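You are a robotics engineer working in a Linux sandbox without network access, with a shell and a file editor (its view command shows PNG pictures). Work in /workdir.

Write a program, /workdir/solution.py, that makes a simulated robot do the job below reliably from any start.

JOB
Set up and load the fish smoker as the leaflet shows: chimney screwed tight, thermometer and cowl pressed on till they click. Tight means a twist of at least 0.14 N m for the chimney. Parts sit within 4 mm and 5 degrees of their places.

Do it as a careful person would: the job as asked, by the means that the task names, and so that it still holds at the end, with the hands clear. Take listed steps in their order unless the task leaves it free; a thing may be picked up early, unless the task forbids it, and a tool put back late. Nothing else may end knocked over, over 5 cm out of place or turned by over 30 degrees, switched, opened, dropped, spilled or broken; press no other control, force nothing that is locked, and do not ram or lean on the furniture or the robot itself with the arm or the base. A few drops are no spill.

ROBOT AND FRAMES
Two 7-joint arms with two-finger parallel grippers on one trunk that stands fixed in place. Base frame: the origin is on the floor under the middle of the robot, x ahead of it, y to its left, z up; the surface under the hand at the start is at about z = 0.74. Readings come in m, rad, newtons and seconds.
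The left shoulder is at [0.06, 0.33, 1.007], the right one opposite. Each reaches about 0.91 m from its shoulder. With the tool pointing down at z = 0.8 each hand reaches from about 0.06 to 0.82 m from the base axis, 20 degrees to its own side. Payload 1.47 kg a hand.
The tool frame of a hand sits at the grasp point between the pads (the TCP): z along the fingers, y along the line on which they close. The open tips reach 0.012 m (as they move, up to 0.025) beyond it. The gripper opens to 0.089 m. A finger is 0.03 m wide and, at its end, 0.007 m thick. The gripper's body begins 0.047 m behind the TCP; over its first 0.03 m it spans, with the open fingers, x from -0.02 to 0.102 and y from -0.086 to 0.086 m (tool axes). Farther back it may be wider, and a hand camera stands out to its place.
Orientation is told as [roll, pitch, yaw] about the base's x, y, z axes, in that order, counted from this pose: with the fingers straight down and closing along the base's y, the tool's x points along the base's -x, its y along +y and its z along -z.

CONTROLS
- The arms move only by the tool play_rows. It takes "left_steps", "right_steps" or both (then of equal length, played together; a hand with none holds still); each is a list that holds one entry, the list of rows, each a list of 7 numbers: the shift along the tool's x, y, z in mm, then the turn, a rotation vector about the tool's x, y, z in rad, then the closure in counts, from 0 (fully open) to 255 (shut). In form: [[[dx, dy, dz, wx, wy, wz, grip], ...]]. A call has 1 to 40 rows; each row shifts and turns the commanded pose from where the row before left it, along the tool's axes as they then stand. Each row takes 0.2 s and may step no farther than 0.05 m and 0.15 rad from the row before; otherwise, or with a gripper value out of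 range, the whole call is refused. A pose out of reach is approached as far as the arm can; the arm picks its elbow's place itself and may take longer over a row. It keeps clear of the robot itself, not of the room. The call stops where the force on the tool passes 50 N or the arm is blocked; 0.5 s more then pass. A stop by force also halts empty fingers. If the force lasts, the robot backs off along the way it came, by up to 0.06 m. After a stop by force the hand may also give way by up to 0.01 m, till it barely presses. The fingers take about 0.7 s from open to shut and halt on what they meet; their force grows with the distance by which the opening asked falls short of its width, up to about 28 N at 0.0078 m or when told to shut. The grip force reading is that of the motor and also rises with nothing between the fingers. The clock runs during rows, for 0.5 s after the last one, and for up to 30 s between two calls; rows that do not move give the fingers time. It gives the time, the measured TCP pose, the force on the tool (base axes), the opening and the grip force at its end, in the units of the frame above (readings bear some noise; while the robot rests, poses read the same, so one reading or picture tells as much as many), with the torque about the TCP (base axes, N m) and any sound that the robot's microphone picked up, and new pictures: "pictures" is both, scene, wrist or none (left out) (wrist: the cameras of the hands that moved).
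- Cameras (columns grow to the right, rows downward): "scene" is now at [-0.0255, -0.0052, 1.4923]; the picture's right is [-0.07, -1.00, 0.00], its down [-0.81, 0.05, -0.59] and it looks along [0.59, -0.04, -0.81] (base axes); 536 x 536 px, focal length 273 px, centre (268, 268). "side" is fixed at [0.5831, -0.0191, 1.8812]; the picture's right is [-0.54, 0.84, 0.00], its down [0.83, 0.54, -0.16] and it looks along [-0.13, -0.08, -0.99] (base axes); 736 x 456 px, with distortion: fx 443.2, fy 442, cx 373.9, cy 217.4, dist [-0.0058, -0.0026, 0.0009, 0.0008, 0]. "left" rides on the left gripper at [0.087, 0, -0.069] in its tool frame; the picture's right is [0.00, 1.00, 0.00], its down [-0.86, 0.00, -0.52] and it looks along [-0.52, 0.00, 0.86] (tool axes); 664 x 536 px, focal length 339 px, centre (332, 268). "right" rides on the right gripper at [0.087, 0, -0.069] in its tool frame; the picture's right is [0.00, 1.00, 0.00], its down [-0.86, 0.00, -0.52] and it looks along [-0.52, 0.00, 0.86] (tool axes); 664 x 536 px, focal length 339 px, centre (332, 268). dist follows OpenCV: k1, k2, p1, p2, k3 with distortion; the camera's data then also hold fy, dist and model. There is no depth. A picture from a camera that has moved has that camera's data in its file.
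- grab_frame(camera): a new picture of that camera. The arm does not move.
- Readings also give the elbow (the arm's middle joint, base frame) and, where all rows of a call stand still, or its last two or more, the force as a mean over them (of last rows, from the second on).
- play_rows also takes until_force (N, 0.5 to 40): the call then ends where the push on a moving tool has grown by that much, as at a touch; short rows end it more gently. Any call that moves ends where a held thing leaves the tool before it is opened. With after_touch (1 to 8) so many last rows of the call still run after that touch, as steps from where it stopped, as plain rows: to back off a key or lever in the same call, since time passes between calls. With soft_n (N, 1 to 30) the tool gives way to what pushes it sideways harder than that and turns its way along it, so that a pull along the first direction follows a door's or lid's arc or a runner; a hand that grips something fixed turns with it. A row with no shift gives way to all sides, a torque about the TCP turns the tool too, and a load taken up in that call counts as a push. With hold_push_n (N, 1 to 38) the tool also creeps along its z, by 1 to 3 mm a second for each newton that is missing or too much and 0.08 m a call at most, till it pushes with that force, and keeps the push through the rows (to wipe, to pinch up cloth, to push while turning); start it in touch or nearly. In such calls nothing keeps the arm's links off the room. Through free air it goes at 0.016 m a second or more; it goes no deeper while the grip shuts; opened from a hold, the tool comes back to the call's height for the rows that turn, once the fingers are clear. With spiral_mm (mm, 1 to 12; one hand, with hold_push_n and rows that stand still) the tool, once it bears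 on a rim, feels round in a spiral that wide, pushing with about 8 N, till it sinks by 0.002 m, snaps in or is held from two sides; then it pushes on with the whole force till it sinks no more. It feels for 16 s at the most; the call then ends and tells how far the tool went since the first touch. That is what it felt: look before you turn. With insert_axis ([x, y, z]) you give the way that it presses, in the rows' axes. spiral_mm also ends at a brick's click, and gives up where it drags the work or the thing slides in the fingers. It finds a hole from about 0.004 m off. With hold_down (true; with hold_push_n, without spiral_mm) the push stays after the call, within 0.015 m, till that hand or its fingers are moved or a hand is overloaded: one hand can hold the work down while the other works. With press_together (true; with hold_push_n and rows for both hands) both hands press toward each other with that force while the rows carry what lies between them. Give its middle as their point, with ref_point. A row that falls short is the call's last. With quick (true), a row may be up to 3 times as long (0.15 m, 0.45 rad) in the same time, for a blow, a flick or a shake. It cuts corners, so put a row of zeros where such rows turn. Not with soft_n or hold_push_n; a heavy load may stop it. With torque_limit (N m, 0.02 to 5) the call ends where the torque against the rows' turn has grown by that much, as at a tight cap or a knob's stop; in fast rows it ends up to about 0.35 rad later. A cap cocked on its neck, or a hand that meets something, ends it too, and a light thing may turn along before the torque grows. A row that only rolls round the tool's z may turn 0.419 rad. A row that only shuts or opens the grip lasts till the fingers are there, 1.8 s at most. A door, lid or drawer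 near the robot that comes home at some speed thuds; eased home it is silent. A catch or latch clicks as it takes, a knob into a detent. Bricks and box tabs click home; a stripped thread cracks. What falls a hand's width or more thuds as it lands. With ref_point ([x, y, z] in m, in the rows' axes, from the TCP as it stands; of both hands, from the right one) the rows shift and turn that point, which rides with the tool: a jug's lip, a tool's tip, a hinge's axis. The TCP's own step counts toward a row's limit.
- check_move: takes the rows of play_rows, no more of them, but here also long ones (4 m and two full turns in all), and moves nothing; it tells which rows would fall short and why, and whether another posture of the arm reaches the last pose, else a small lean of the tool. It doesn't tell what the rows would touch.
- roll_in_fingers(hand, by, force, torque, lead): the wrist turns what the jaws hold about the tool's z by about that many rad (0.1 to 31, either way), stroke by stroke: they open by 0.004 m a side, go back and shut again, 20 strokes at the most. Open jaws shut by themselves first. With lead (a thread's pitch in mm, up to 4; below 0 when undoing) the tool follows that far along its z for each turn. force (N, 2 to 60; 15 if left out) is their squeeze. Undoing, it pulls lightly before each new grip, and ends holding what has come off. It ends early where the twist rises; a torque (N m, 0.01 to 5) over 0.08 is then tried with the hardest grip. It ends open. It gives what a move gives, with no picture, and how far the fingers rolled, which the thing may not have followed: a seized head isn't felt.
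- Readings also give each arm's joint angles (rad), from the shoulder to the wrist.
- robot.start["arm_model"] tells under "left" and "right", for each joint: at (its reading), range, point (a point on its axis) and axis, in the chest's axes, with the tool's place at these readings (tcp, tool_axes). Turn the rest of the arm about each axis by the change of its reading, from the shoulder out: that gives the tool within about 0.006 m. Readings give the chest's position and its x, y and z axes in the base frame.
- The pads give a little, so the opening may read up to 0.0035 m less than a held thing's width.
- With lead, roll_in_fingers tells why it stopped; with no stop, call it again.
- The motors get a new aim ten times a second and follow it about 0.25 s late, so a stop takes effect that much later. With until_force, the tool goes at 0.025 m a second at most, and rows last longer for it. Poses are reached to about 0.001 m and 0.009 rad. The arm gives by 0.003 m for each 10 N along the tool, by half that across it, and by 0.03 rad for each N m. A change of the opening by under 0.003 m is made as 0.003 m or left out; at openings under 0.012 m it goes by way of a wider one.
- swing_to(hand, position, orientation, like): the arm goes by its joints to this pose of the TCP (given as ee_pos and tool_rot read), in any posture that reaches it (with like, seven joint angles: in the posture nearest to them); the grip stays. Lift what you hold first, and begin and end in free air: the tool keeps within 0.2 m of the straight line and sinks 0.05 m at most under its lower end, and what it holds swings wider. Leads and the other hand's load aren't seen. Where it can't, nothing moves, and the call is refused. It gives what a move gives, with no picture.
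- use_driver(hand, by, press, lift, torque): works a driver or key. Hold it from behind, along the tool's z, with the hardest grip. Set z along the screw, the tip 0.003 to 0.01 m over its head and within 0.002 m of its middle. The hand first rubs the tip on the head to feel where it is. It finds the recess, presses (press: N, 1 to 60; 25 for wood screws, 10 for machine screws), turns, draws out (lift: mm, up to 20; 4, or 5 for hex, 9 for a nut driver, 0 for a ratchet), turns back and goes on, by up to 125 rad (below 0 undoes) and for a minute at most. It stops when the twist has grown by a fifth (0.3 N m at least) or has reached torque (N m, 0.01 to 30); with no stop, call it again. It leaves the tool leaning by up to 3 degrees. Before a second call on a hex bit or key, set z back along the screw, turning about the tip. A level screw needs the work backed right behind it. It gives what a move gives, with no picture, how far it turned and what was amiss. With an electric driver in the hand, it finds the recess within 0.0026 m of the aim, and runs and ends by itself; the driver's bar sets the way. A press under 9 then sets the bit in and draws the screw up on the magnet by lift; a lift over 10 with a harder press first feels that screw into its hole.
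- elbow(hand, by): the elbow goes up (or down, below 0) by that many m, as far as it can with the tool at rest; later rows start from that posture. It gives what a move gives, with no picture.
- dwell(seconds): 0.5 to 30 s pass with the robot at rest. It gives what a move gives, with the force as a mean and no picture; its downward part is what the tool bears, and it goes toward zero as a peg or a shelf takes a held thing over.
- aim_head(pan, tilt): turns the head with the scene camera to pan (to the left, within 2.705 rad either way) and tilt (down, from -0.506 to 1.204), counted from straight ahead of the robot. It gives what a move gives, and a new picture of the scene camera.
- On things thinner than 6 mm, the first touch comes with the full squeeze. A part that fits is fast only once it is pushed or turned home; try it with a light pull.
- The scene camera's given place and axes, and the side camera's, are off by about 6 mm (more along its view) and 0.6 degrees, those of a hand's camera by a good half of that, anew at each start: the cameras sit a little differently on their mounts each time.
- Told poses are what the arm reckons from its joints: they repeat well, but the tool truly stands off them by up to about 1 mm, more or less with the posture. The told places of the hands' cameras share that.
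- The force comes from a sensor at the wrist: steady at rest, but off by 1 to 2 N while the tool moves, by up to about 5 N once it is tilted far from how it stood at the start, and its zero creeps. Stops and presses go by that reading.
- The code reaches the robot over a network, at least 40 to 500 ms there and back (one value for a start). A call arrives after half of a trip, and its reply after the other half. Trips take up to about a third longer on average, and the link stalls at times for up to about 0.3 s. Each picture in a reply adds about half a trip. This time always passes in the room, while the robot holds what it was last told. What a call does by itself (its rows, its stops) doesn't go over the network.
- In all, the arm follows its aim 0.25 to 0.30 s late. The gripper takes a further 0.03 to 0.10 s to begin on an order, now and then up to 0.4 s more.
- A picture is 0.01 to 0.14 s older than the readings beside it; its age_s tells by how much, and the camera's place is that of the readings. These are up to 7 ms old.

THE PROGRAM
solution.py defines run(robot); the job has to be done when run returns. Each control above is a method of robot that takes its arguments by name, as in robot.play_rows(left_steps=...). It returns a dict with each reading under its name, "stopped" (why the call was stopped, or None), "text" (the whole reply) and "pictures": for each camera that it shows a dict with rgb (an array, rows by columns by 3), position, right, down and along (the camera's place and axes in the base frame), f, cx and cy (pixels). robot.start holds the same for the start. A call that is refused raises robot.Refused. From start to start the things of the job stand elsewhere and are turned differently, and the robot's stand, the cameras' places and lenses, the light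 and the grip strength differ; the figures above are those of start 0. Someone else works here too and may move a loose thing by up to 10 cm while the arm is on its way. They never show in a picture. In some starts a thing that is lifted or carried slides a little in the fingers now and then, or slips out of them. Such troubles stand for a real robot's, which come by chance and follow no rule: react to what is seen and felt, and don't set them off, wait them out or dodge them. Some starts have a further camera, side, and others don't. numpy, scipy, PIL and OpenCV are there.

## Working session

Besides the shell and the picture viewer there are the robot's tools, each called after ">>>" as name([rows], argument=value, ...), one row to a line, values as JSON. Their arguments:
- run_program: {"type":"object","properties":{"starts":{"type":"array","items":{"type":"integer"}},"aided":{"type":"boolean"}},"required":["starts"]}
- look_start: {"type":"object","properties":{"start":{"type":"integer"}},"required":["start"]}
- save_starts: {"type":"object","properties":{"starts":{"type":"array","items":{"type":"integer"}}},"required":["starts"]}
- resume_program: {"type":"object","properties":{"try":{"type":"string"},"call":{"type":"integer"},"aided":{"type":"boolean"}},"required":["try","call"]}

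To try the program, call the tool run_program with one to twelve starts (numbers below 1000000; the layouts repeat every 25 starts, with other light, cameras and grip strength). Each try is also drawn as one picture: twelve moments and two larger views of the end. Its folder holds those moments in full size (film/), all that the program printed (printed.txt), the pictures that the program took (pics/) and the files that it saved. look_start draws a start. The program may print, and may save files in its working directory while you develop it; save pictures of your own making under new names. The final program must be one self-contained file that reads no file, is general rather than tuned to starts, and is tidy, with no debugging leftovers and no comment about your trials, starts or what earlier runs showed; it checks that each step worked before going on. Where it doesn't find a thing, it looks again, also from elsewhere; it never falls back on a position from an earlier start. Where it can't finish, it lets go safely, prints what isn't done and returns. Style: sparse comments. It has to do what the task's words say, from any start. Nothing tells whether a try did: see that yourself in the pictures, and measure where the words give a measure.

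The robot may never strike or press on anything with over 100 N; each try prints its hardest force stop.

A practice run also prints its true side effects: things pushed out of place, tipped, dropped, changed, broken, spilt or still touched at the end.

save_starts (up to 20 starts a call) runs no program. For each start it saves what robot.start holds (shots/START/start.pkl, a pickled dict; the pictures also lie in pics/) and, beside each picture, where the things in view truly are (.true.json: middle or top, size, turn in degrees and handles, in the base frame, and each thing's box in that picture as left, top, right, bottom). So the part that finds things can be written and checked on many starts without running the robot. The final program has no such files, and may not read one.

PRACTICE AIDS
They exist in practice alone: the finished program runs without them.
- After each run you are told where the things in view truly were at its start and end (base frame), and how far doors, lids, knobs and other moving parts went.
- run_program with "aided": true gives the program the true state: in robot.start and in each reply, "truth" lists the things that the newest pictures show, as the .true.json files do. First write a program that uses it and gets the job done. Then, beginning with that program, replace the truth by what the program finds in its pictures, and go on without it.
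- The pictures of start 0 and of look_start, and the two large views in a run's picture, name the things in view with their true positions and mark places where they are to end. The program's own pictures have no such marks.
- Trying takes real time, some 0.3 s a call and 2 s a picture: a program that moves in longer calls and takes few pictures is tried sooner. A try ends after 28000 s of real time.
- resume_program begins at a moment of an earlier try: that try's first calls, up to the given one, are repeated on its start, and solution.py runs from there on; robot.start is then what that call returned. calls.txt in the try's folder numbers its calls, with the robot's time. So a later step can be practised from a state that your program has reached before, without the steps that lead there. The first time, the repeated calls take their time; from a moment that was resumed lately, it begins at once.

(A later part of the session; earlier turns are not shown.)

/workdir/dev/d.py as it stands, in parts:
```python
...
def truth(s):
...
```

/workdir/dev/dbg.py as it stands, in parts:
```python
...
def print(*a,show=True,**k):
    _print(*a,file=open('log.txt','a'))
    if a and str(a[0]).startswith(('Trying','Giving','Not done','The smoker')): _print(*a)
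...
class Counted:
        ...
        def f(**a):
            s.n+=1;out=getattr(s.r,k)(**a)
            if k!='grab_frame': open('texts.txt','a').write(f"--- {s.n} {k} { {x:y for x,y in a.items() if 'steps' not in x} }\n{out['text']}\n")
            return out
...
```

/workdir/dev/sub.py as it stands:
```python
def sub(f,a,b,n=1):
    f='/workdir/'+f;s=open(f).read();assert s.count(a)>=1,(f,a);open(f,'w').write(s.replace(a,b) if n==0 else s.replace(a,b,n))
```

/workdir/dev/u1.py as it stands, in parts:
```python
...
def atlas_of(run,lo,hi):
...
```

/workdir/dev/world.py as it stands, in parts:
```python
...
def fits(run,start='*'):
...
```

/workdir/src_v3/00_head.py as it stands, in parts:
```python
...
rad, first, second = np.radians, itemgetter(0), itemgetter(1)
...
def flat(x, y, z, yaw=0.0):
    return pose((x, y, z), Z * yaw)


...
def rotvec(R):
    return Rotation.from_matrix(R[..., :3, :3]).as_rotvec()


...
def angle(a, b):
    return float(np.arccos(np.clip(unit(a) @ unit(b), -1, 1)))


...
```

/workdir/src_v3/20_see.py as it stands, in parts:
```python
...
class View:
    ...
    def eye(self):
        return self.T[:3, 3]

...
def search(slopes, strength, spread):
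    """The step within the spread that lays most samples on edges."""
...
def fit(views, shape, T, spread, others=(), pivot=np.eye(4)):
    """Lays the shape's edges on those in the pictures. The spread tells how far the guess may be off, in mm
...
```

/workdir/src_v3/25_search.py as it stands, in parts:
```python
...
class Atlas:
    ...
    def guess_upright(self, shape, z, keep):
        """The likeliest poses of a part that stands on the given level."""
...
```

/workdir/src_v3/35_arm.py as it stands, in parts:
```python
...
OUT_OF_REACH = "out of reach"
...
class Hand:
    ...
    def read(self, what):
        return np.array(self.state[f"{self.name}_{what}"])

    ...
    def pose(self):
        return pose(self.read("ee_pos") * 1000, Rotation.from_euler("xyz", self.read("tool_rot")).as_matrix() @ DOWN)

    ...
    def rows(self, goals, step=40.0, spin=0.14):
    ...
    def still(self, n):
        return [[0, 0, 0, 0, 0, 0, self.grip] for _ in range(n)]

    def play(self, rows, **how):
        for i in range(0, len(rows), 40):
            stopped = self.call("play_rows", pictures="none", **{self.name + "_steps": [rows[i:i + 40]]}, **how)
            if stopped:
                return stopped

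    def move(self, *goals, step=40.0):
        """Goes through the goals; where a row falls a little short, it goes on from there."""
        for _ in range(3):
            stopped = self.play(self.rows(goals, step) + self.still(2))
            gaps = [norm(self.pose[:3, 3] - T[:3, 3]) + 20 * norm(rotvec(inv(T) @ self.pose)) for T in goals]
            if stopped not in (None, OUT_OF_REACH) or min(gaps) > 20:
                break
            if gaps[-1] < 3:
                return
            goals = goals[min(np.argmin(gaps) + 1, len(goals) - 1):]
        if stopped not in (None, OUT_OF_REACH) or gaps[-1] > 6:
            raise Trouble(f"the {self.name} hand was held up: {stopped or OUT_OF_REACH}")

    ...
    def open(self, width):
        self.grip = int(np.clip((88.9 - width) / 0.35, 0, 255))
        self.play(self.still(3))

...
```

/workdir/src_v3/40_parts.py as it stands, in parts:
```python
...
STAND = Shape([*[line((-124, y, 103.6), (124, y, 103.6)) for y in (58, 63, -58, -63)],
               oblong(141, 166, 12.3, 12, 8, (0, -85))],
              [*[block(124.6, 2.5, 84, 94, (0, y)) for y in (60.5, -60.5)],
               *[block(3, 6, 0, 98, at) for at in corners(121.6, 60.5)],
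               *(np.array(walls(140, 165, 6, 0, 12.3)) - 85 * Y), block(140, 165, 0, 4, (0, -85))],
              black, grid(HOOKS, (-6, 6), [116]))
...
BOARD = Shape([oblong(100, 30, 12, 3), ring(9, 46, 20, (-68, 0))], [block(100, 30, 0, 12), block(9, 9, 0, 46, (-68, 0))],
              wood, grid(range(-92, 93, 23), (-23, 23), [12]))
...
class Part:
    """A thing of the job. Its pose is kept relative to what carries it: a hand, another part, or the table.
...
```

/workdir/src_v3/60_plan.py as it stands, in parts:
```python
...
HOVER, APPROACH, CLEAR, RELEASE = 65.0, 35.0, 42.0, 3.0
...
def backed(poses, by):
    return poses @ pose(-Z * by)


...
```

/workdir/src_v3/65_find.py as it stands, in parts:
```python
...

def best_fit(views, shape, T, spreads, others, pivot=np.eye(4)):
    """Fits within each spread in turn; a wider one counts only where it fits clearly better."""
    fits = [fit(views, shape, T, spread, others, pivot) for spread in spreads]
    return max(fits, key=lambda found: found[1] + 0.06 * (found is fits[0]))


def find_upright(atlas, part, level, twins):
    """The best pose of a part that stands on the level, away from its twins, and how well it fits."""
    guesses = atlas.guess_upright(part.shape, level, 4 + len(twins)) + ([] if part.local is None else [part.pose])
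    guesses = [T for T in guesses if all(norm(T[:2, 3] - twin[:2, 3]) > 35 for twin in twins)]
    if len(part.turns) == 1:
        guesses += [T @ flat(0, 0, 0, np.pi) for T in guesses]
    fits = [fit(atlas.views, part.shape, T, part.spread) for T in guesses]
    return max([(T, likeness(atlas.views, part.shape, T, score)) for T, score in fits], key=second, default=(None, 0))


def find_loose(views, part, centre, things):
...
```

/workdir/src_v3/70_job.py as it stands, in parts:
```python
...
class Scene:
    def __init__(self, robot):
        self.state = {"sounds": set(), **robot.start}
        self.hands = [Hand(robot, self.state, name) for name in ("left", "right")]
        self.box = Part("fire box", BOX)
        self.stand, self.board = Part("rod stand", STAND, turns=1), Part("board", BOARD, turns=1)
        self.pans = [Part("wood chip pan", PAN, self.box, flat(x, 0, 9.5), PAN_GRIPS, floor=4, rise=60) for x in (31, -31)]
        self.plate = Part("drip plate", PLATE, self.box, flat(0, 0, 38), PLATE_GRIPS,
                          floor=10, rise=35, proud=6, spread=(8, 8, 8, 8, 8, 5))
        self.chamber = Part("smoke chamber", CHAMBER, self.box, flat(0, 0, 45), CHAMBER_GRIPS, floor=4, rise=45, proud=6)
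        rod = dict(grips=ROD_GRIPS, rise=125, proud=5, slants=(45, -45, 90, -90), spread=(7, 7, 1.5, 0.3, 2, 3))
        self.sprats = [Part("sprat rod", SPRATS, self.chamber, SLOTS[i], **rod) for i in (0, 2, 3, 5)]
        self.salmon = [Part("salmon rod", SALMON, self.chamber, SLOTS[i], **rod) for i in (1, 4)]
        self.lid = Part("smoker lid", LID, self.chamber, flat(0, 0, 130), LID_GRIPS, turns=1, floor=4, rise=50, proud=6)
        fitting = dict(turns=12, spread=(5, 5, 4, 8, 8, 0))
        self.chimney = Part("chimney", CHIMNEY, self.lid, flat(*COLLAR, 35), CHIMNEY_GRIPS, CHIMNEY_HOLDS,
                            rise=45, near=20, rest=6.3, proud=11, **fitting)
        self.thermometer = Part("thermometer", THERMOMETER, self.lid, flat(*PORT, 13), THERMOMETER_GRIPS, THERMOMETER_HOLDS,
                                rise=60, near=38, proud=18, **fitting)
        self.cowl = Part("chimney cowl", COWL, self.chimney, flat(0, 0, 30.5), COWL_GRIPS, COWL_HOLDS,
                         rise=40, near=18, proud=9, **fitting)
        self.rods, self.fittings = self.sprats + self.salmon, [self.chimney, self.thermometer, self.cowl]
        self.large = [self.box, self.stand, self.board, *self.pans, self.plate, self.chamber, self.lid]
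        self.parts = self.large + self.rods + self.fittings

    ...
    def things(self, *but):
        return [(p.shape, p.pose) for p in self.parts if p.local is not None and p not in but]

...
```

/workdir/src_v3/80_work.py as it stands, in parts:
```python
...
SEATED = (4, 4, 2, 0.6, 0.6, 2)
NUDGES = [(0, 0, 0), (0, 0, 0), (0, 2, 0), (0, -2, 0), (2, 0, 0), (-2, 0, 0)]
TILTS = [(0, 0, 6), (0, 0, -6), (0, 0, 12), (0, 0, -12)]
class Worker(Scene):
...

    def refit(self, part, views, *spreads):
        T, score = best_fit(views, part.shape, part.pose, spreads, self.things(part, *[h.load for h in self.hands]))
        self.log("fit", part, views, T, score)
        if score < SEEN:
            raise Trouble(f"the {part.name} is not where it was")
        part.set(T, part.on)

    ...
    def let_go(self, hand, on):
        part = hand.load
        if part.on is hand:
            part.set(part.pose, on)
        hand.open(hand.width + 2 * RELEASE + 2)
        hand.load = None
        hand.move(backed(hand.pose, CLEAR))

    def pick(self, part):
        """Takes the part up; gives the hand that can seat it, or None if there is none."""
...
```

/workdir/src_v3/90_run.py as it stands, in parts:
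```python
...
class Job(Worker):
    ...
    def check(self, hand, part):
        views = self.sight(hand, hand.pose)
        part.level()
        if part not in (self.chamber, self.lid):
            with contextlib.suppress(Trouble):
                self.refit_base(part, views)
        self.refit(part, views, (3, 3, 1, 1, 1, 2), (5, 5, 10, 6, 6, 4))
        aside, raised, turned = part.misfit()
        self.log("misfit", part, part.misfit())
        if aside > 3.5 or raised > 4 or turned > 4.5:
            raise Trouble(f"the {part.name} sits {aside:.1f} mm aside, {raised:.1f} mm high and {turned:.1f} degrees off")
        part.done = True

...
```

```bash
cd /workdir && python dev/tx.py 035 118 519 545 j | cut -c1-200; echo; python dev/tx.py 035 123 500 516 j | cut -c1-200; grep -A3 "^--- 50[6-9]\|^--- 51[01]" runs/035_start123/texts.txt | cut -c1-200 | head -40
```

```text
519 play_ r [0.3988,-0.2136,0.8986] [-1.637,0.52,3.119] [-0.3,-1.1,0.9] 0.0379 [-0.211,0.408,-0.19,2.41,1.23,1.819,-1.81] [0.2181, -0.3741, 1.255] 
520 play_ l [0.4031,-0.1582,0.9027] [-1.379,-0.485,-0.316] [4.5,3.6,1.3] 0.0127 [0.134,0.529,0.546,2.073,1.669,0.993,1.634] [0.2411, 0.2779, 1.237] 
521 play_ l [0.4118,-0.1177,0.9102] [-1.379,-0.487,-0.316] [4.8,3.3,1.3] 0.0127 [0.059,0.463,0.52,2.138,1.613,1.075,1.653] [0.23, 0.294, 1.2489] 
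522 play_ l [0.3967,0.0192,1.0698] [-1.377,-0.485,-0.316] [4.6,3.2,1.2] 0.0127 [-0.188,-0.124,0.374,2.34,1.445,1.527,1.991] [0.076, 0.3138, 1.3042] 
523 swing l [0.3003,0.4405,1.0807] [0.0,0.004,3.14] [1.1,1.5,-0.5] 0.0127 [-0.408,-0.733,-0.016,2.334,-0.009,1.538,-0.421] [-0.0841, 0.268, 1.2599] 
524 play_ r [0.443,-0.2022,0.9739] [-0.996,0.449,-2.148] [0.3,0.1,-1.3] 0.0379 [-0.021,0.325,-0.077,1.819,0.689,1.85,-1.459] [0.203, -0.337, 1.268] 
525 play_ r [0.5526,-0.1666,0.999] [-0.441,0.233,-1.25] [1.1,0.8,-0.6] 0.0379 [0.199,0.6,0.052,1.108,0.157,1.895,-1.681] [0.2641, -0.286, 1.2189] 
526 play_ r [0.6938,-0.1234,1.0184] [-0.012,-0.006,-0.594] [1.1,0.7,-0.1] 0.0379 [0.281,0.885,0.117,0.581,-0.101,1.684,-2.204] [0.308, -0.2519, 1.152] 
528 play_ r [0.6952,-0.1227,1.0203] [-0.012,-0.004,-0.594] [1.1,0.7,-0.2] 0.0379 [0.293,0.969,0.112,0.424,-0.105,1.759,-2.21] [0.318, -0.246, 1.1301] 
529 play_ r [0.6945,-0.1219,0.9986] [-0.016,-0.002,-0.592] [0.9,0.4,-0.1] 0.0379 [0.271,0.841,0.124,0.716,-0.103,1.599,-2.197] [0.302, -0.2561, 1.1629] 
531 play_ r [0.6953,-0.1233,0.9951] [-0.045,0.017,-0.599] [1.2,1.1,0.1] 0.0379 [0.3,1.005,0.086,0.424,-0.086,1.759,-2.21] [0.3219, -0.2439, 1.12] 
532 play_ r [0.6958,-0.1222,0.9719] [-0.044,0.017,-0.599] [0.4,0.9,0.5] 0.0379 [0.298,0.887,0.059,0.707,-0.058,1.595,-2.208] [0.308, -0.2511, 1.1521] T
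533 play_ r [0.6958,-0.1222,0.9718] [-0.044,0.017,-0.599] [0.9,0.9,0.3] 0.0464 [0.298,0.887,0.059,0.707,-0.058,1.595,-2.208] [0.308, -0.2511, 1.1521] 
534 play_ r [0.696,-0.122,0.9923] [-0.044,0.016,-0.599] [1.0,0.6,0.3] 0.0464 [0.311,1.065,0.061,0.321,-0.066,1.799,-2.215] [0.3269, -0.2409, 1.103]  right hand out of reach, approached as far as the a
535 play_ r [0.6948,-0.1219,0.9963] [-0.044,0.016,-0.599] [0.9,0.6,0.1] 0.0464 [0.311,1.044,0.061,0.347,-0.066,1.794,-2.213] [0.3251, -0.2409, 1.109]  right hand out of reach, approached as far as the
536 swing r [0.2996,-0.4405,1.0803] [0.0,0.005,3.138] [1.3,0.6,0.5] 0.0464 [-0.41,-0.737,-0.014,2.335,-0.009,1.536,-0.419] [-0.085, -0.2681, 1.2589] 
537 play_ l [0.3002,0.44,1.0801] [-0.002,0.002,3.142] [1.2,1.0,-1.0] 0.0888 [-0.408,-0.735,-0.014,2.335,-0.01,1.538,-0.419] [-0.0852, 0.2681, 1.26] 
538 play_ l [0.3999,0.3595,1.1148] [0.0,0.263,3.137] [0.8,0.8,-0.5] 0.0888 [-0.323,-0.681,0.145,2.278,0.15,1.283,-0.227] [-0.074, 0.277, 1.2669] 
539 play_ l [0.5002,0.2804,1.1504] [-0.003,0.522,-3.136] [1.0,-0.1,-0.4] 0.0888 [-0.304,-0.536,0.34,2.182,0.18,0.951,-0.023] [-0.0369, 0.281, 1.284] 
541 play_ l [0.4995,0.1501,1.15] [0.0,0.529,-3.141] [1.0,0.1,-0.1] 0.0888 [-0.321,-0.48,0.632,2.073,0.138,0.958,0.278] [-0.023, 0.27, 1.287] 
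543 play_ l [0.4999,0.0206,1.1508] [-0.003,0.52,3.142] [0.8,0.3,-0.6] 0.0888 [-0.225,-0.166,0.883,1.796,-0.22,1.051,0.749] [0.0543, 0.287, 1.3009] 
545 play_ l [0.4301,0.02,1.0494] [0.005,0.436,3.138] [1.0,0.0,-0.4] 0.0888 [-0.105,-0.346,0.822,2.168,-0.04,0.876,0.745] [-0.001, 0.285, 1.2948] 

501 play_ r [0.4932,-0.1579,0.9915] [0.009,-0.007,-1.875] [-0.5,-0.4,-0.4] 0.0348 [0.168,-0.028,0.213,2.002,-0.005,1.166,-0.885] [0.1001, -0.312, 1.3009] 
502 play_ r [0.4929,-0.1572,1.0341] [0.009,-0.007,-1.875] [-0.3,-0.5,-0.4] 0.0348 [0.168,-0.047,0.213,1.901,0.0,1.285,-0.888] [0.095, -0.3129, 1.302] 
503 play_ r [0.4694,-0.1667,1.0701] [0.009,-0.007,-1.875] [-0.5,-0.6,-0.3] 0.0348 [0.164,-0.134,0.204,1.89,0.017,1.382,-0.904] [0.0699, -0.318, 1.304] 
504 swing r [0.2988,-0.4404,1.0797] [-0.003,0.007,3.14] [-0.5,-0.2,-0.7] 0.0348 [-0.412,-0.738,-0.017,2.339,-0.005,1.536,-0.424] [-0.0859, -0.2671, 1.2591] 
505 play_ l [0.3002,0.4397,1.0801] [-0.003,0.0,3.137] [0.5,-0.1,-0.5] 0.0148 [-0.405,-0.733,-0.012,2.335,-0.01,1.538,-0.419] [-0.0851, 0.2689, 1.26] 
505 play_ r [0.2999,-0.4403,1.0804] [0.0,0.002,3.141] [-0.1,-0.5,-0.4] 0.0348 [-0.412,-0.733,-0.014,2.334,-0.007,1.539,-0.421] [-0.0839, -0.268, 1.2598] 
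506 play_ l [0.373,0.2645,0.949] [0.007,-0.419,-2.585] [1.5,0.0,0.1] 0.0148 [-0.374,-0.225,0.384,2.297,0.304,1.426,0.443] [0.0501, 0.3049, 1.303] 
507 play_ l [0.4393,0.1137,0.8283] [0.037,-0.745,-2.121] [1.2,-0.5,15.1] 0.0148 [-0.25,0.319,0.478,2.213,0.693,1.0,0.768] [0.198, 0.3399, 1.2711] 
510 play_ l [0.4235,0.1269,1.0534] [-0.021,-0.824,-2.08] [3.4,-0.9,1.0] 0.0148 [-0.375,-0.042,0.464,1.976,0.742,1.628,1.016] [0.101, 0.3211, 1.302] 
511 play_ l [0.4157,0.1173,1.0694] [0.049,-0.752,-2.127] [2.5,-0.8,0.7] 0.0148 [-0.361,-0.136,0.473,1.998,0.747,1.602,1.023] [0.0739, 0.31, 1.304] 
512 swing l [0.2997,0.4407,1.0802] [0.0,0.004,3.139] [0.3,-0.4,-0.3] 0.0148 [-0.431,-0.735,-0.002,2.335,0.002,1.538,-0.433] [-0.0828, 0.264, 1.2598] 
513 play_ l [0.3,0.4405,1.0801] [0.0,0.004,3.139] [0.6,-0.2,-0.4] 0.0887 [-0.431,-0.733,0.0,2.335,0.0,1.538,-0.433] [-0.0828, 0.264, 1.2598] 
514 play_ l [0.4006,0.3598,1.1146] [0.002,0.262,-3.14] [0.2,-0.5,-0.5] 0.0887 [-0.347,-0.681,0.161,2.276,0.162,1.285,-0.234] [-0.0728, 0.2731, 1.2671] 
515 play_ l [0.4998,0.28,1.1496] [-0.003,0.518,-3.14] [-0.5,-1.1,-0.5] 0.0887 [-0.349,-0.545,0.374,2.18,0.211,0.958,-0.049] [-0.0369, 0.2742, 1.2829] 
--- 506 play_rows {'pictures': 'none'}
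time: 1066.6
left_ee_pos: [0.373, 0.2645, 0.949]
left_tool_rot: [0.007, -0.419, -2.585]
--
--- 507 play_rows {'pictures': 'none'}
time: 1069.1
left_ee_pos: [0.4393, 0.1137, 0.8283]
left_tool_rot: [0.037, -0.745, -2.121]
--
--- 508 play_rows {'pictures': 'none'}
time: 1070.3
left_ee_pos: [0.4393, 0.1136, 0.8284]
left_tool_rot: [0.04, -0.749, -2.122]
--
--- 509 play_rows {'pictures': 'none'}
time: 1071.5
left_ee_pos: [0.4394, 0.1135, 0.8285]
left_tool_rot: [0.045, -0.752, -2.126]
--
--- 510 play_rows {'pictures': 'none'}
time: 1074.4
left_ee_pos: [0.4235, 0.1269, 1.0534]
left_tool_rot: [-0.021, -0.824, -2.08]
--
--- 511 play_rows {'pictures': 'none'}
time: 1076.0
left_ee_pos: [0.4157, 0.1173, 1.0694]
left_tool_rot: [0.049, -0.752, -2.127]
```

```bash
cd /workdir && grep -E "locate (rod|board)" runs/03[45]_start*/log.txt | cut -c6-120; sed -n 1,147p src/25_search.py; python dev/tx.py 035 123 506 510 j | cut -c1-200; grep -A12 "^--- 50[7-9]" runs/035_start123/texts.txt | grep -i "force\|stop\|reach"
```

```text
034_start100/log.txt:44/29 locate rod (array([613.5, 199.8, 738.4]), -89) 0.64
034_start100/log.txt:44/29 locate board (array([386.7, -86.8, 737.2]), -93) 0.53
034_start100/log.txt:738/408 locate rod (array([612.8, 199.8, 738.2]), -89) 0.39
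034_start100/log.txt:738/408 locate board (array([387.7, -86.8, 736.9]), -92) 0.58
034_start103/log.txt:46/28 locate rod (array([691.2, 101.8, 737.3]), -90) 0.6
034_start103/log.txt:46/28 locate board (array([ 474.3, -188.8,  736.2]), 90) 0.57
034_start103/log.txt:720/396 locate rod (array([691.1, 102.4, 737.1]), -90) 0.37
034_start103/log.txt:720/396 locate board (array([ 474.2, -189.3,  734.1]), 90) 0.57
034_start106/log.txt:44/29 locate rod (array([588.5, 167.5, 739. ]), -88) 0.63
034_start106/log.txt:44/29 locate board (array([ 351.7, -139.8,  738.6]), -89) 0.57
034_start106/log.txt:749/406 locate rod (array([588.9, 167.7, 738.3]), -88) 0.36
034_start106/log.txt:749/406 locate board (array([ 351.6, -139.7,  739. ]), -89) 0.58
034_start110/log.txt:47/28 locate rod (array([602.6, 203.3, 737. ]), -90) 0.58
034_start110/log.txt:47/28 locate board (array([378.5, -86.7, 742.8]), -90) 0.47
034_start110/log.txt:266/108 locate rod (array([602.8, 202.5, 735.8]), -90) 0.61
034_start110/log.txt:266/108 locate board (array([377.2, -86.9, 744.2]), -90) 0.42
034_start110/log.txt:436/206 locate rod (array([602.5, 202.9, 736.9]), -90) 0.57
034_start110/log.txt:436/206 locate board (array([378.5, -86.5, 742.2]), -90) 0.46
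034_start110/log.txt:920/480 locate rod (array([602.8, 203.1, 736.4]), -90) 0.4
034_start110/log.txt:920/480 locate board (array([375.1, -90.3, 744.3]), 89) 0.35
034_start111/log.txt:47/29 locate rod (array([606.5, 167.8, 738.7]), -92) 0.7
034_start111/log.txt:47/29 locate board (array([ 375.6, -147.7,  735.4]), -80) 0.79
034_start111/log.txt:752/399 locate rod (array([605.6, 168.6, 738. ]), -92) 0.43
034_start111/log.txt:752/399 locate board (array([ 375.5, -147.7,  735.8]), -80) 0.77
034_start114/log.txt:46/28 locate rod (array([697.2, 137.7, 739.3]), -91) 0.63
034_start114/log.txt:46/28 locate board (array([ 461.7, -140.5,  738.1]), -93) 0.76
034_start114/log.txt:672/326 locate rod (array([697.3, 136.9, 739.1]), -91) 0.59
034_start114/log.txt:672/326 locate board (array([ 461.6, -140.7,  738.3]), -93) 0.74
034_start114/log.txt:1057/545 locate rod (array([697. , 137.2, 738.7]), -91) 0.43
034_start114/log.txt:1057/545 locate board (array([ 461.4, -140.5,  737.9]), -93) 0.74
034_start115/log.txt:50/28 locate rod (array([713. , 147.3, 738. ]), -90) 0.55
034_start115/log.txt:50/28 locate board (array([ 476.3, -140.8,  740.6]), -90) 0.54
034_start115/log.txt:492/225 locate rod (array([713.6, 148. , 737.3]), -89) 0.58
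034_start115/log.txt:492/225 locate board (array([ 476.2, -141. ,  740.4]), -90) 0.56
034_start115/log.txt:778/369 locate rod (array([713.9, 146.8, 736.8]), -89) 0.46
034_start115/log.txt:778/369 locate board (array([ 475.9, -140.6,  740.7]), -91) 0.53
034_start115/log.txt:1093/529 locate rod (array([714.1, 149.7, 734.8]), -89) 0.33
034_start115/log.txt:1093/529 locate board (array([ 476.5, -140.4,  740.6]), -90) 0.52
035_start116/log.txt:45/28 locate rod (array([680.7,  90.7, 739.6]), -94) 0.59
035_start116/log.txt:45/28 locate board (array([ 473.1, -189.1,  739.9]), -91) 0.5
035_start116/log.txt:722/395 locate rod (array([680.9,  91.3, 739.1]), -94) 0.37
035_start116/log.txt:722/395 locate board (array([ 473.4, -188.6,  739.4]), -90) 0.5
035_start117/log.txt:45/28 locate rod (array([696.5, 152.9, 739.9]), -89) 0.54
035_start117/log.txt:45/28 locate board (array([ 502.4, -134.3,  741. ]), -92) 0.75
035_start117/log.txt:716/395 locate rod (array([696.5, 152.1, 738.8]), -89) 0.38
035_start117/log.txt:716/395 locate board (array([ 502.2, -134.3,  741. ]), -92) 0.72
035_start118/log.txt:53/28 locate rod (array([721.5, 116.7, 737.6]), -89) 0.67
035_start118/log.txt:53/28 locate board (array([ 530.2, -189.4,  737.3]), -91) 0.83
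035_start118/log.txt:836/401 locate rod (array([721.5, 117. , 737.2]), -89) 0.42
035_start118/log.txt:836/401 locate board (array([ 530.4, -189.1,  737.9]), -91) 0.81
035_start118/log.txt:1299/560 locate rod (array([721.6, 117.3, 737.6]), -89) 0.41
035_start118/log.txt:1299/560 locate board (array([ 530.6, -188.2,  738.8]), -91) 0.78
035_start119/log.txt:56/28 locate rod (array([687.8, 158.3, 739.9]), -90) 0.63
035_start119/log.txt:56/28 locate board (array([ 465.6, -166.7,  735.2]), 89) 0.57
035_start119/log.txt:927/418 locate rod (array([687.5, 160. , 739.2]), -89) 0.41
035_start119/log.txt:927/418 locate board (array([ 465.9, -166.2,  737.9]), -91) 0.57
035_start120/log.txt:50/28 locate rod (array([685.2, 195.9, 737.5]), -90) 0.46
035_start120/log.txt:50/28 locate board (array([484.2, -97.9, 740.2]), -91) 0.47
035_start120/log.txt:792/392 locate rod (array([684.7, 195.5, 736.1]), -90) 0.36
035_start120/log.txt:792/392 locate board (array([484.2, -98.7, 740.5]), -91) 0.45
035_start122/log.txt:49/28 locate rod (array([644.3, 251.5, 739.9]), -94) 0.74
035_start122/log.txt:49/28 locate board (array([419.5, -37.1, 741.8]), -103) 0.69
035_start122/log.txt:445/203 locate rod (array([644.9, 251.7, 739.5]), -94) 0.72
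035_start122/log.txt:445/203 locate board (array([419.6, -37.2, 742.1]), -103) 0.69
035_start122/log.txt:893/452 locate rod (array([644.7, 251.2, 740.5]), -94) 0.45
035_start122/log.txt:893/452 locate board (array([419.5, -37.1, 741.6]), -103) 0.7
035_start123/log.txt:44/28 locate rod (array([536.6, 210.9, 739.5]), -86) 0.7
035_start123/log.txt:44/28 locate board (array([316.8, -91.7, 744.1]), -100) 0.67
035_start123/log.txt:752/409 locate rod (array([269.7, 194.3, 736.7]), 94) 0.45
035_start123/log.txt:752/409 locate board (array([315.7, -91.4, 743.6]), -101) 0.7
035_start123/log.txt:1112/536 locate rod (array([264.2, 194. , 738. ]), 94) 0.47
035_start123/log.txt:1112/536 locate board (array([316.2, -93.2, 746.1]), -100) 0.68


# ---------------------------------------------------------------- searching

BINS = 12


def edge_maps(smooth, tolerance):
    """For each direction, how near a clean edge of that direction is to each pixel."""
    gx, gy = [cv2.Sobel(smooth, -1, *d) / 4 for d in ((1, 0), (0, 1))]
    xx, xy, yy = [cv2.GaussianBlur(cv2.transform(g, np.full((1, 3), 1 / 3)), (0, 0), 0.8)
                  for g in (gx * gx, gx * gy, gy * gy)]
    strength, twice = np.hypot(xx - yy, 2 * xy) ** 0.5, np.arctan2(2 * xy, xx - yy)
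    strength = strength ** 2 / (strength ** 2 + 50)
    disc = cv2.getStructuringElement(cv2.MORPH_ELLIPSE, (2 * (tolerance // 2) + 1,) * 2)
    maps = np.array([cv2.GaussianBlur(cv2.dilate(strength * np.maximum(np.cos(twice - a), 0) ** 4, disc), (0, 0),
                                      0.4 * tolerance) for a in np.arange(BINS, dtype=np.float32) * 2 * np.pi / BINS])
    return maps - maps.mean(0)


def bins(normals):
    return np.rint(np.arctan2(normals[:, 1], normals[:, 0]) / np.pi * BINS).astype(int) % BINS


def directions(n):
    z, a = 1 - (2 * np.arange(n) + 1) / n, np.arange(n) * np.pi * (3 - 5 ** 0.5)
    return np.c_[np.sqrt(1 - z * z) * np.cos(a), np.sqrt(1 - z * z) * np.sin(a), z]


def grid(*axes):
    return np.stack(np.meshgrid(*axes, indexing="ij"), -1).reshape(-1, len(axes))


def summits(scores, keep, apart):
    """Row and column of the highest places that lie well apart."""
    scores, found = scores.astype(np.float32), []
    for _ in range(keep):
        found.append(np.unravel_index(scores.argmax(), scores.shape))
        cv2.circle(scores, (int(found[-1][1]), int(found[-1][0])), int(apart), -9, -1)
    return found


class Atlas:
    """The pictures redrawn as seen from straight above, on any level."""
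    CELL, RIM = 3.0, 100

    def __init__(self, views):
        self.views, self.layers = views, {}
        self.fine = np.dstack(np.meshgrid(np.arange(180, 930, self.CELL / 2), np.arange(-720, 560, self.CELL / 2)))
        self.places = self.fine[::2, ::2]

    def layer(self, z, colour=None):
        """The share of a colour, or the edge maps, in per cent and with an empty rim all round."""
        z = round(z / 8) * 8
        if (z, colour) not in self.layers:
            total, count = 0, 0.3
            for view in self.views:
                pixels = view.project(np.dstack([self.fine, np.full(self.fine.shape[:2], z)]))
                image, seen = sample(view.smooth, pixels), view.sees(pixels)
                maps, seen = colour(image)[None] if colour else edge_maps(image, 3), seen[::2, ::2]
                total, count = total + maps[:, ::2, ::2] * seen, count + seen
            self.layers[z, colour] = np.pad(np.rint(100 * total / count).astype(np.int8), [(0, 0)] + [(self.RIM,) * 2] * 2)
        return self.layers[z, colour]

    def guess_upright(self, shape, z, keep):
        """The likeliest poses of a part that stands on the given level."""
        edges = shape.edges[np.abs(shape.edges[:, 5]) < 0.1]
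        edges = edges[~shape.hides(edges[:, :3], 500 * Z)]
        edges = edges[::1 + len(edges) // 110]
        rows, columns = self.places.shape[:2]

        def total(T, points, colour, kinds):
            cells = np.rint(apply(T, points)[:, :2] / self.CELL).astype(int) + self.RIM
            return sum((self.layer(z + up, colour)[k, y:y + rows, x:x + columns]
                        for (x, y), up, k in zip(cells, points[:, 2], kinds)), np.zeros(1, np.int16)) / (100 * len(points))

        best, yaws = np.full((rows, columns), -9.0), np.zeros((rows, columns))
        for yaw in np.arange(-np.pi, np.pi, min(0.1, 4 / norm(edges[:, :2], axis=1).max())):
            T = flat(0, 0, 0, yaw)
            score = total(T, edges[:, :3], None, bins(apply(T, np.cross(edges[:, 3:], Z))))
            if shape.colour:
                score += 0.15 * total(T, shape.marks, shape.colour, itertools.repeat(0))
            yaws[score > best], best = yaw, np.maximum(best, score)
        return [flat(*self.places[at], z, yaws[at]) for at in summits(best, keep, 7)]

    def blobs(self, colour, size, levels, allowed):
        """Places of patches of a colour and size, within what is allowed on each level."""
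        images = [self.layer(z, colour)[0, self.RIM:-self.RIM, self.RIM:-self.RIM] / 100 for z in levels]
        patches = np.array([cv2.GaussianBlur(image, (0, 0), size / 12) - cv2.GaussianBlur(image, (0, 0), size / 4.25)
                            for image in images]) * allowed
        best, level = patches.max(0), np.take(levels, patches.argmax(0))
        return [np.r_[self.places[at], level[at]] for at in summits(best, 5, 9) if best[at] > max(0.1, 0.6 * best.max())]


def tint(views, colour, points):
    """How much of the colour shows at the points."""
    shares = [colour(sample(view.smooth, pixels))[view.sees(pixels)] for view in views for pixels in [view.project(points)]]
    return float(np.concatenate([*shares, [0]]).mean())


def ramp(value, low, high):
    return np.clip((value - low) / (high - low), 0, 1)


def colourless(rgb):
    return ramp(np.abs(rgb[..., 0] - rgb[..., 2]) / (rgb[..., 1] + 30), 0.3, 0.15)


def black(rgb):
    return colourless(rgb) * ramp(rgb[..., 1], 100, 60)


def steel(rgb):
    return colourless(rgb) * ramp(rgb[..., 1], 60, 100)


def brass(rgb):
    return ramp((rgb[..., 1] - rgb[..., 2]) / (rgb[..., 0] + 10), 0.3, 0.45)


def wood(rgb):
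    return ramp((rgb[..., 0] - rgb[..., 2]) / (rgb[..., 0] + 10), 0.12, 0.28)


def orange(rgb):
    return ramp((rgb[..., 0] - rgb[..., 1]) / (rgb[..., 0] + 10), 0.1, 0.25)


def guess_shifts(views, shape, poses, centre, reach):
    """Shifts each pose to where it best suits the edges round the centre; gives them with the likeliest first."""
    shifts = grid(*[np.arange(-(r // 3), r // 3 + 1) * 3.0 for r in reach])
    scores, count = np.zeros((len(poses), len(shifts))), np.zeros((len(poses), 1))
    for view in views:
        if not view.sees(view.project(centre[None]))[0]:
            continue
        scale = view.f / norm(view.eye - centre)
        low, high = [np.maximum(view.project(centre) + s * scale, 0).astype(int) for s in (-90, 90)]
        window = np.s_[low[1]:high[1], low[0]:high[0]]
        maps = edge_maps(view.smooth[window], int(np.ceil(2 * scale))) * view.free[window]
        moves = view.project(centre + shifts) - view.project(centre) - low
        for i, T in enumerate(poses):
            _, pixels, normals = view.trace(shape, T)
            at = np.clip(np.rint(pixels[:, None] + moves).astype(int), 0, np.array(maps.shape[:0:-1]) - 1)
            scores[i] += maps[bins(normals)[:, None], at[..., 1], at[..., 0]].sum(0)
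            count[i] += len(pixels)
    scores /= np.sqrt((count + 1) * (count.mean() + 1))
    return [shifted(poses[i], shifts[scores[i].argmax()]) for i in np.argsort(-scores.max(1))]
506 play_ l [0.373,0.2645,0.949] [0.007,-0.419,-2.585] [1.5,0.0,0.1] 0.0148 [-0.374,-0.225,0.384,2.297,0.304,1.426,0.443] [0.0501, 0.3049, 1.303] 
507 play_ l [0.4393,0.1137,0.8283] [0.037,-0.745,-2.121] [1.2,-0.5,15.1] 0.0148 [-0.25,0.319,0.478,2.213,0.693,1.0,0.768] [0.198, 0.3399, 1.2711] 
510 play_ l [0.4235,0.1269,1.0534] [-0.021,-0.824,-2.08] [3.4,-0.9,1.0] 0.0148 [-0.375,-0.042,0.464,1.976,0.742,1.628,1.016] [0.101, 0.3211, 1.302] 
left_force: [1.2, -0.5, 15.1]
left_mean force: [1.09, -0.59, 14.68]
left_grasp_force: 0.1
left_force: [2.2, -0.5, 26.7]
left_mean force: [1.72, -0.54, 27.06]
left_grasp_force: 0.1
left_force: [2.6, -2.0, 40.9]
left_mean force: [2.39, -2.01, 40.58]
left_grasp_force: 0.0
```

```bash
cd /workdir && cat > dev/r3.py <<'E'
from world import *
np.set_printoptions(precision=1,suppress=True,linewidth=200)
import re
for d in sorted(glob.glob('/workdir/runs/029_start*')+glob.glob('/workdir/runs/03[45]_start*')):
    run,start=map(int,re.findall(r'(\d+)_start(\d+)',d)[0]);F=fits(run,start)
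    L=open(d+'/log.txt').read().splitlines()
    for i,l in enumerate(L):
        if re.search('misfit (pan|plate|chamber|lid)',l):
            n=int(L[i-1].split()[1]);f=F[n]
            r=[fit(f['views'],f['shape'],f['T0'],sp,f['others']) for sp in ((3,3,1,1,1,2),(5,5,10,6,6,4))]
            D=inv(r[0][0])@r[1][0]
            print(round(r[1][1]-r[0][1],3),start,n,f['name'][-6:],[round(s,2) for _,s in r],np.r_[D[:3,3],np.degrees(rotvec(D))],flush=True)
    del F
E
cd dev && python r3.py > /tmp/r3.txt; sort -rn /tmp/r3.txt | head -14; wc -l /tmp/r3.txt; python - <<'E'
from d import *
print([(s,[round(u['yaw']) for u in truth(s).get('fittings holder',[])],[round(u['yaw']) for u in truth(s).get('fire box',[])]) for s in range(25)])
E
```

```text
0.044 120 27  plate [0.64, 0.68] [ 0.5  0.8 -2.4  1.4  0.  -0. ]
0.031 115 19 ip pan [0.59, 0.63] [ 0.2  1.4  0.3 -0.9 -0.5 -0.5]
0.024 122 19 ip pan [0.59, 0.61] [ 0.9 -0.3  1.6  0.9 -0.3 -0.1]
0.022 116 27  plate [0.56, 0.58] [ 0.5 -0.4  1.2 -1.   0.8 -0.2]
0.019 110 13 ip pan [0.6, 0.62] [ 2.2  2.   4.2  0.4 -1.1  0.3]
0.017 113 21 ip pan [0.71, 0.73] [-2.4 -0.5  2.7 -0.   2.   0. ]
0.015 110 31  plate [0.52, 0.53] [-1.1 -0.4  2.  -1.2  0.5 -0.1]
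0.015 102 19 ip pan [0.75, 0.77] [-0.1  0.   0.   0.2  0.1  0. ]
0.013 102 27  plate [0.68, 0.69] [-0.5  0.2 -1.3  1.4  0.7  0.2]
0.011 122 27  plate [0.71, 0.72] [-0.1 -0.   0.  -0.   0.  -0. ]
0.009 120 11 ip pan [0.69, 0.7] [-0.2  0.   0.2 -0.1  0.5 -0.1]
0.008 100 19 ip pan [0.59, 0.6] [ 2.8  0.8 -3.2  0.4 -0.6  0.2]
0.007 114 96 er lid [0.67, 0.68] [-0.  -0.2 -0.1  0.1 -0.   0.1]
0.007 105 11 ip pan [0.72, 0.72] [ 0.1  0.   0.  -0.  -0.2 -0. ]
104 /tmp/r3.txt
[(0, [], [-97]), (1, [-88], [10]), (2, [-87], [-96]), (3, [-90], [-92]), (4, [], [81]), (5, [-91], [-90]), (6, [-88], [180]), (7, [-82], [-88]), (8, [], [-83]), (9, [-84], [-85]), (10, [-90], [-101]), (11, [-80], [-96]), (12, [], [176]), (13, [-93], [-90]), (14, [-93], [-91]), (15, [-90], [-86]), (16, [-90], [-89]), (17, [-92], [-91]), (18, [-91], [-93]), (19, [-91], [24]), (20, [-91], [84]), (21, [-95], [179]), (22, [-103], [-83]), (23, [], [-95]), (24, [-99], [-91])]
```

```bash
cd /workdir && python - <<'E'
exec(open('/workdir/dev/sub.py').read())
sub('src/65_find.py','''def best_fit(views, shape, T, spreads, others, pivot=np.eye(4)):
    """Fits within each spread in turn; a wider one counts only where it fits clearly better."""
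    fits = [fit(views, shape, T, spread, others, pivot) for spread in spreads]
    return max(fits, key=lambda found: found[1] + 0.06 * (found is fits[0]))
''','''def best_fit(views, shape, T, spreads, others, pivot=np.eye(4), lead=0.06):
    """Fits within each spread in turn; a wider one counts only where it fits better by the lead."""
    fits = [fit(views, shape, T, spread, others, pivot) for spread in spreads]
    return max(fits, key=lambda found: found[1] + lead * (found is fits[0]))
''')
sub('src/65_find.py','''    """The best pose of a part that stands on the level, away from its twins, and how well it fits."""
    guesses = atlas.guess_upright(part.shape, level, 4 + len(twins)) + ([] if part.local is None else [part.pose])
    guesses = [T for T in guesses if all(norm(T[:2, 3] - twin[:2, 3]) > 35 for twin in twins)]
    if len(part.turns) == 1:
        guesses += [T @ flat(0, 0, 0, np.pi) for T in guesses]
''','''    """The best pose of a part that stands on the level, away from its twins, and how well it fits.
    What the robot does not move itself can only have been pushed a little."""
    guesses = atlas.guess_upright(part.shape, level, 4 + len(twins)) + ([] if part.local is None else [part.pose])
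    guesses = [T for T in guesses if all(norm(T[:2, 3] - twin[:2, 3]) > 35 for twin in twins)]
    if len(part.turns) == 1:
        guesses += [T @ flat(0, 0, 0, np.pi) for T in guesses]
    if part.local is not None and not part.grips:
        guesses = [T for T in guesses if norm(T[:3, 3] - part.pose[:3, 3]) < 120 and angle(T[:3, 0], part.pose[:3, 0]) < rad(40)]
''')
sub('src/70_job.py','''Part("board", BOARD, turns=1)''','''Part("board", BOARD)''')
sub('src/70_job.py','''rise=125, proud=5, slants''','''rise=125, proud=3.4, slants''')
sub('src/80_work.py','''NUDGES = [(0, 0, 0), (0, 0, 0), (0, 2, 0), (0, -2, 0), (2, 0, 0), (-2, 0, 0)]''','''NUDGES = [(0, 0, 0), (0, 0, 0), (-2, 0, 0), (2, 0, 0), (0, 2, 0), (0, -2, 0)]''')
sub('src/80_work.py','''    def refit(self, part, views, *spreads):
        T, score = best_fit(views, part.shape, part.pose, spreads, self.things(part, *[h.load for h in self.hands]))''','''    def refit(self, part, views, *spreads, **how):
        T, score = best_fit(views, part.shape, part.pose, spreads, self.things(part, *[h.load for h in self.hands]), **how)''')
sub('src/90_run.py','''(5, 5, 10, 6, 6, 4))''','''(5, 5, 10, 6, 6, 4), lead=0.025)''')
sub('src/80_work.py','''        hand.move(backed(hand.pose, CLEAR))

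    def pick''','''        hand.move(backed(hand.pose, CLEAR), slack=CLEAR - 18)

    def pick''')
sub('src/35_arm.py','''    def move(self, *goals, step=40.0):
        """Goes through the goals; where a row falls a little short, it goes on from there."""
        for _ in range(3):
            stopped = self.play(self.rows(goals, step) + self.still(2))
''','''    def move(self, *goals, slack=6):
        """Goes through the goals; where a row falls a little short in free air, it goes on from there."""
        idle = self.read("force")
        for _ in range(3):
            stopped = self.play(self.rows(goals) + self.still(2))
''')
sub('src/35_arm.py','''            if stopped not in (None, OUT_OF_REACH) or min(gaps) > 20:
                break
            if gaps[-1] < 3:
                return
            goals = goals[min(np.argmin(gaps) + 1, len(goals) - 1):]
        if stopped not in (None, OUT_OF_REACH) or gaps[-1] > 6:''','''            if gaps[-1] > 3 and norm(self.read("force") - idle) > 10:
                stopped = stopped or "it has met something"
            if stopped not in (None, OUT_OF_REACH) or gaps[-1] < 3 or min(gaps) > 20:
                break
            goals = goals[min(np.argmin(gaps) + 1, len(goals) - 1):]
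        if stopped not in (None, OUT_OF_REACH) or gaps[-1] > slack:''')
E
grep -n "\.move(.*step" src/*.py; sed -n 88,112p src/35_arm.py; grep -A14 "^--- " runs/035_start119/texts.txt | grep -E "^(left|right)_force" | python3 -c "
import sys,numpy as np
F=np.array([eval(l.split(':')[1]) for l in sys.stdin]);n=np.linalg.norm(F,axis=1);print(len(F),np.percentile(n,[50,90,99,100]))"
```

```text
    def rows(self, goals, step=40.0, spin=0.14):
        rows, T = [], self.pose
        for goal in goals:
            way, turn = goal[:3, 3] - T[:3, 3], rotvec(inv(T) @ goal)
            n = int(max(1, np.ceil(norm(way) / step), np.ceil(norm(turn) / spin)))
            for i in range(n):
                R = (T @ pose(turn=turn * i / n))[:3, :3]
                rows.append([*map(float, R.T @ way / n), *map(float, turn / n), self.grip])
            T = goal
        return rows

    def still(self, n):
        return [[0, 0, 0, 0, 0, 0, self.grip] for _ in range(n)]

    def play(self, rows, **how):
        for i in range(0, len(rows), 40):
            stopped = self.call("play_rows", pictures="none", **{self.name + "_steps": [rows[i:i + 40]]}, **how)
            if stopped:
                return stopped

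    def move(self, *goals, slack=6):
        """Goes through the goals; where a row falls a little short in free air, it goes on from there."""
        idle = self.read("force")
        for _ in range(3):
880 [0.6        1.02469508 4.29038756 5.93380148]
```

```bash
cd /workdir && python - <<'E'
exec(open('/workdir/dev/sub.py').read())
sub('src/35_arm.py','''        idle = self.read("force")
        for _ in range(3):''','''        for _ in range(3):''')
sub('src/35_arm.py','''norm(self.read("force") - idle) > 10''','''norm(self.read("force")) > 12''')
E
cat dev/u1.py | head -40; cat dev/d.py | head -20; ls runs/035_start119/pics | head
```

```text
from world import *
def atlas_of(run,lo,hi):
    "overview pictures between two call numbers"
    ck=pickle.load(open(sorted(glob.glob(f'/workdir/runs/{run}/ck_*'))[0],'rb'));M={'left':ck['hands'][0][0],'right':ck['hands'][1][0]}
    V=[]
    for f in sorted(glob.glob(f'/workdir/runs/{run}/pics/*.png')):
        n,h=os.path.basename(f)[:-4].split('_')
        if lo<=int(n)<=hi and h in M:
            p=loadpic(f);T=told(p)@inv(frame((87,0,-69),(-0.5166,0,0.8562),(-0.8562,0,-0.5166)))
            V.append(View(p,T@M[h],free_pixels(p,M[h],88.9)))
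    return V
if __name__=='__main__':
    V=atlas_of("029_start113",344,365);print(len(V));A=Atlas(V)
    ims=[]
    for z in (816,832,848,864):
        L=A.layer(z,black)[0,100:-100,100:-100]/100;p=cv2.GaussianBlur(L,(0,0),1.3)-cv2.GaussianBlur(L,(0,0),4)
        w=np.s_[230:400,120:210]
        ims.append(cv2.resize(np.dstack([np.clip(np.hstack([L[w],p[w]*2+.3]),0,1)*255]*3).astype(np.uint8),None,fx=1.6,fy=1.6))
        print(z,[(A.places[at].tolist(),round(p[at],2)) for at in summits(p,8,5)])
    c=np.array([[654,223,845.]])
    for v in V:
        u=v.project(c)[0].astype(int);im=v.rgb[max(0,u[1]-80):max(0,u[1]+80),max(0,u[0]-80):max(0,u[0]+80)]
        if im.size: ims.append(cv2.resize(im,None,fx=2,fy=2))
    save('/workdir/pics/a.png',ims,4)
import sys,glob,json,pickle,os,time
for _f in sorted(glob.glob('/workdir/src/*.py')): exec(compile(open(_f).read(),_f,'exec'))
np.set_printoptions(precision=2,suppress=True,linewidth=200)
def told(c):
    return frame(np.array(c['position'])*1000,c['along'],c['down'])
def loadpic(f):
    c=json.load(open(f[:-4]+'.json'));c['rgb']=cv2.imread(f)[:,:,::-1].copy();return c
def save(f,ims,cols=2):
    h=max(i.shape[0] for i in ims);w=max(i.shape[1] for i in ims)
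    W=np.zeros((h*((len(ims)+cols-1)//cols),w*cols,3),np.uint8)
    for k,i in enumerate(ims): W[k//cols*h:k//cols*h+i.shape[0],k%cols*w:k%cols*w+i.shape[1]]=i
    cv2.imwrite(f,W[:,:,::-1])
def overlay(v,items,sc=4,gamma=0.75,pad=15,maxw=620,dots=True,full=False,text=''):
    P=[v.trace(s,T)[1] for s,T in items];uv=np.vstack(P)
    if not len(uv) and not full: return np.zeros((5,5,3),np.uint8)
    lo=np.zeros(2,int) if full else np.maximum(uv.min(0)-pad,0).astype(int);hi=np.array(v.rgb.shape[1::-1]) if full else (uv.max(0)+pad).astype(int)
    im=v.rgb[lo[1]:hi[1],lo[0]:hi[0]];sc=min(sc,maxw/max(im.shape[1],im.shape[0]*1.2))
    im=cv2.resize((255*(im/255.)**gamma).astype(np.uint8),None,fx=sc,fy=sc,interpolation=cv2.INTER_CUBIC if sc>1 else cv2.INTER_AREA)
    if dots:
      for k,p in enumerate(P):
000_left.json
000_left.png
000_right.json
000_right.png
000_scene.json
000_scene.png
000_side.json
000_side.png
011_left.json
011_left.png
```

```bash
cd /workdir && cat > dev/s1.py <<'E'
from u1 import *
import re
def overview_at(run,n):
    fs=[int(os.path.basename(f)[:3]) for f in sorted(glob.glob(f'/workdir/runs/{run}/pics/*.png')) if 0<int(os.path.basename(f)[:3])<=n][-6:]
    return atlas_of(run,fs[0],n)
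if __name__=='__main__':
  for d in sorted(glob.glob('/workdir/runs/03[45]_start*')):
    run=os.path.basename(d);L=open(d+'/log.txt').read()
    ms=re.findall(r'\d+/(\d+) locate board \(array\(\[([^\]]*)\]\), (-?\d+)\)',L);mr=re.findall(r'\d+/(\d+) locate rod \(array\(\[([^\]]*)\]\), (-?\d+)\)',L)
    P=lambda m:flat(*[float(x) for x in m[1].split(',')][:2],740,rad(float(m[2])))
    B,S=P(ms[0]),P(mr[0])
    if B[1,0]>0: B=B@flat(0,0,0,np.pi)
    for m in (ms[0],ms[-1]):
        V=overview_at(run,int(m[0]));sp=(8,8,3,1,1,5)
        print(run,m[0],'board',[round(fit(V,BOARD,T,sp)[1],2) for T in (B,B@flat(0,0,0,np.pi))],'stand',round(fit(V,STAND,S,sp)[1],2),flush=True)
E
cd dev && python s1.py
```

```text
034_start100 29 board [0.62, 0.54] stand 0.61
034_start100 408 board [0.14, 0.15] stand 0.47
034_start103 28 board [0.54, 0.54] stand 0.51
034_start103 396 board [0.18, 0.17] stand 0.47
034_start106 29 board [0.61, 0.58] stand 0.61
034_start106 406 board [0.37, 0.34] stand 0.35
034_start110 28 board [0.44, 0.45] stand 0.56
034_start110 480 board [0.15, 0.16] stand 0.39
034_start111 29 board [0.69, 0.63] stand 0.59
034_start111 399 board [0.17, 0.16] stand 0.47
034_start114 28 board [0.6, 0.52] stand 0.56
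034_start114 545 board [0.25, 0.21] stand 0.47
034_start115 28 board [0.59, 0.59] stand 0.49
034_start115 529 board [0.16, 0.15] stand 0.35
035_start116 28 board [0.51, 0.41] stand 0.61
035_start116 395 board [0.16, 0.14] stand 0.49
035_start117 28 board [0.65, 0.58] stand 0.58
035_start117 395 board [0.22, 0.22] stand 0.49
035_start118 28 board [0.64, 0.56] stand 0.53
035_start118 560 board [0.45, 0.43] stand 0.63
035_start119 28 board [0.45, 0.44] stand 0.55
035_start119 418 board [0.24, 0.23] stand 0.32
035_start120 28 board [0.47, 0.46] stand 0.57
035_start120 392 board [0.21, 0.22] stand 0.42
035_start122 28 board [0.62, 0.5] stand 0.67
035_start122 452 board [0.22, 0.17] stand 0.43
035_start123 28 board [0.62, 0.57] stand 0.6
035_start123 536 board [0.38, 0.33] stand 0.31
```

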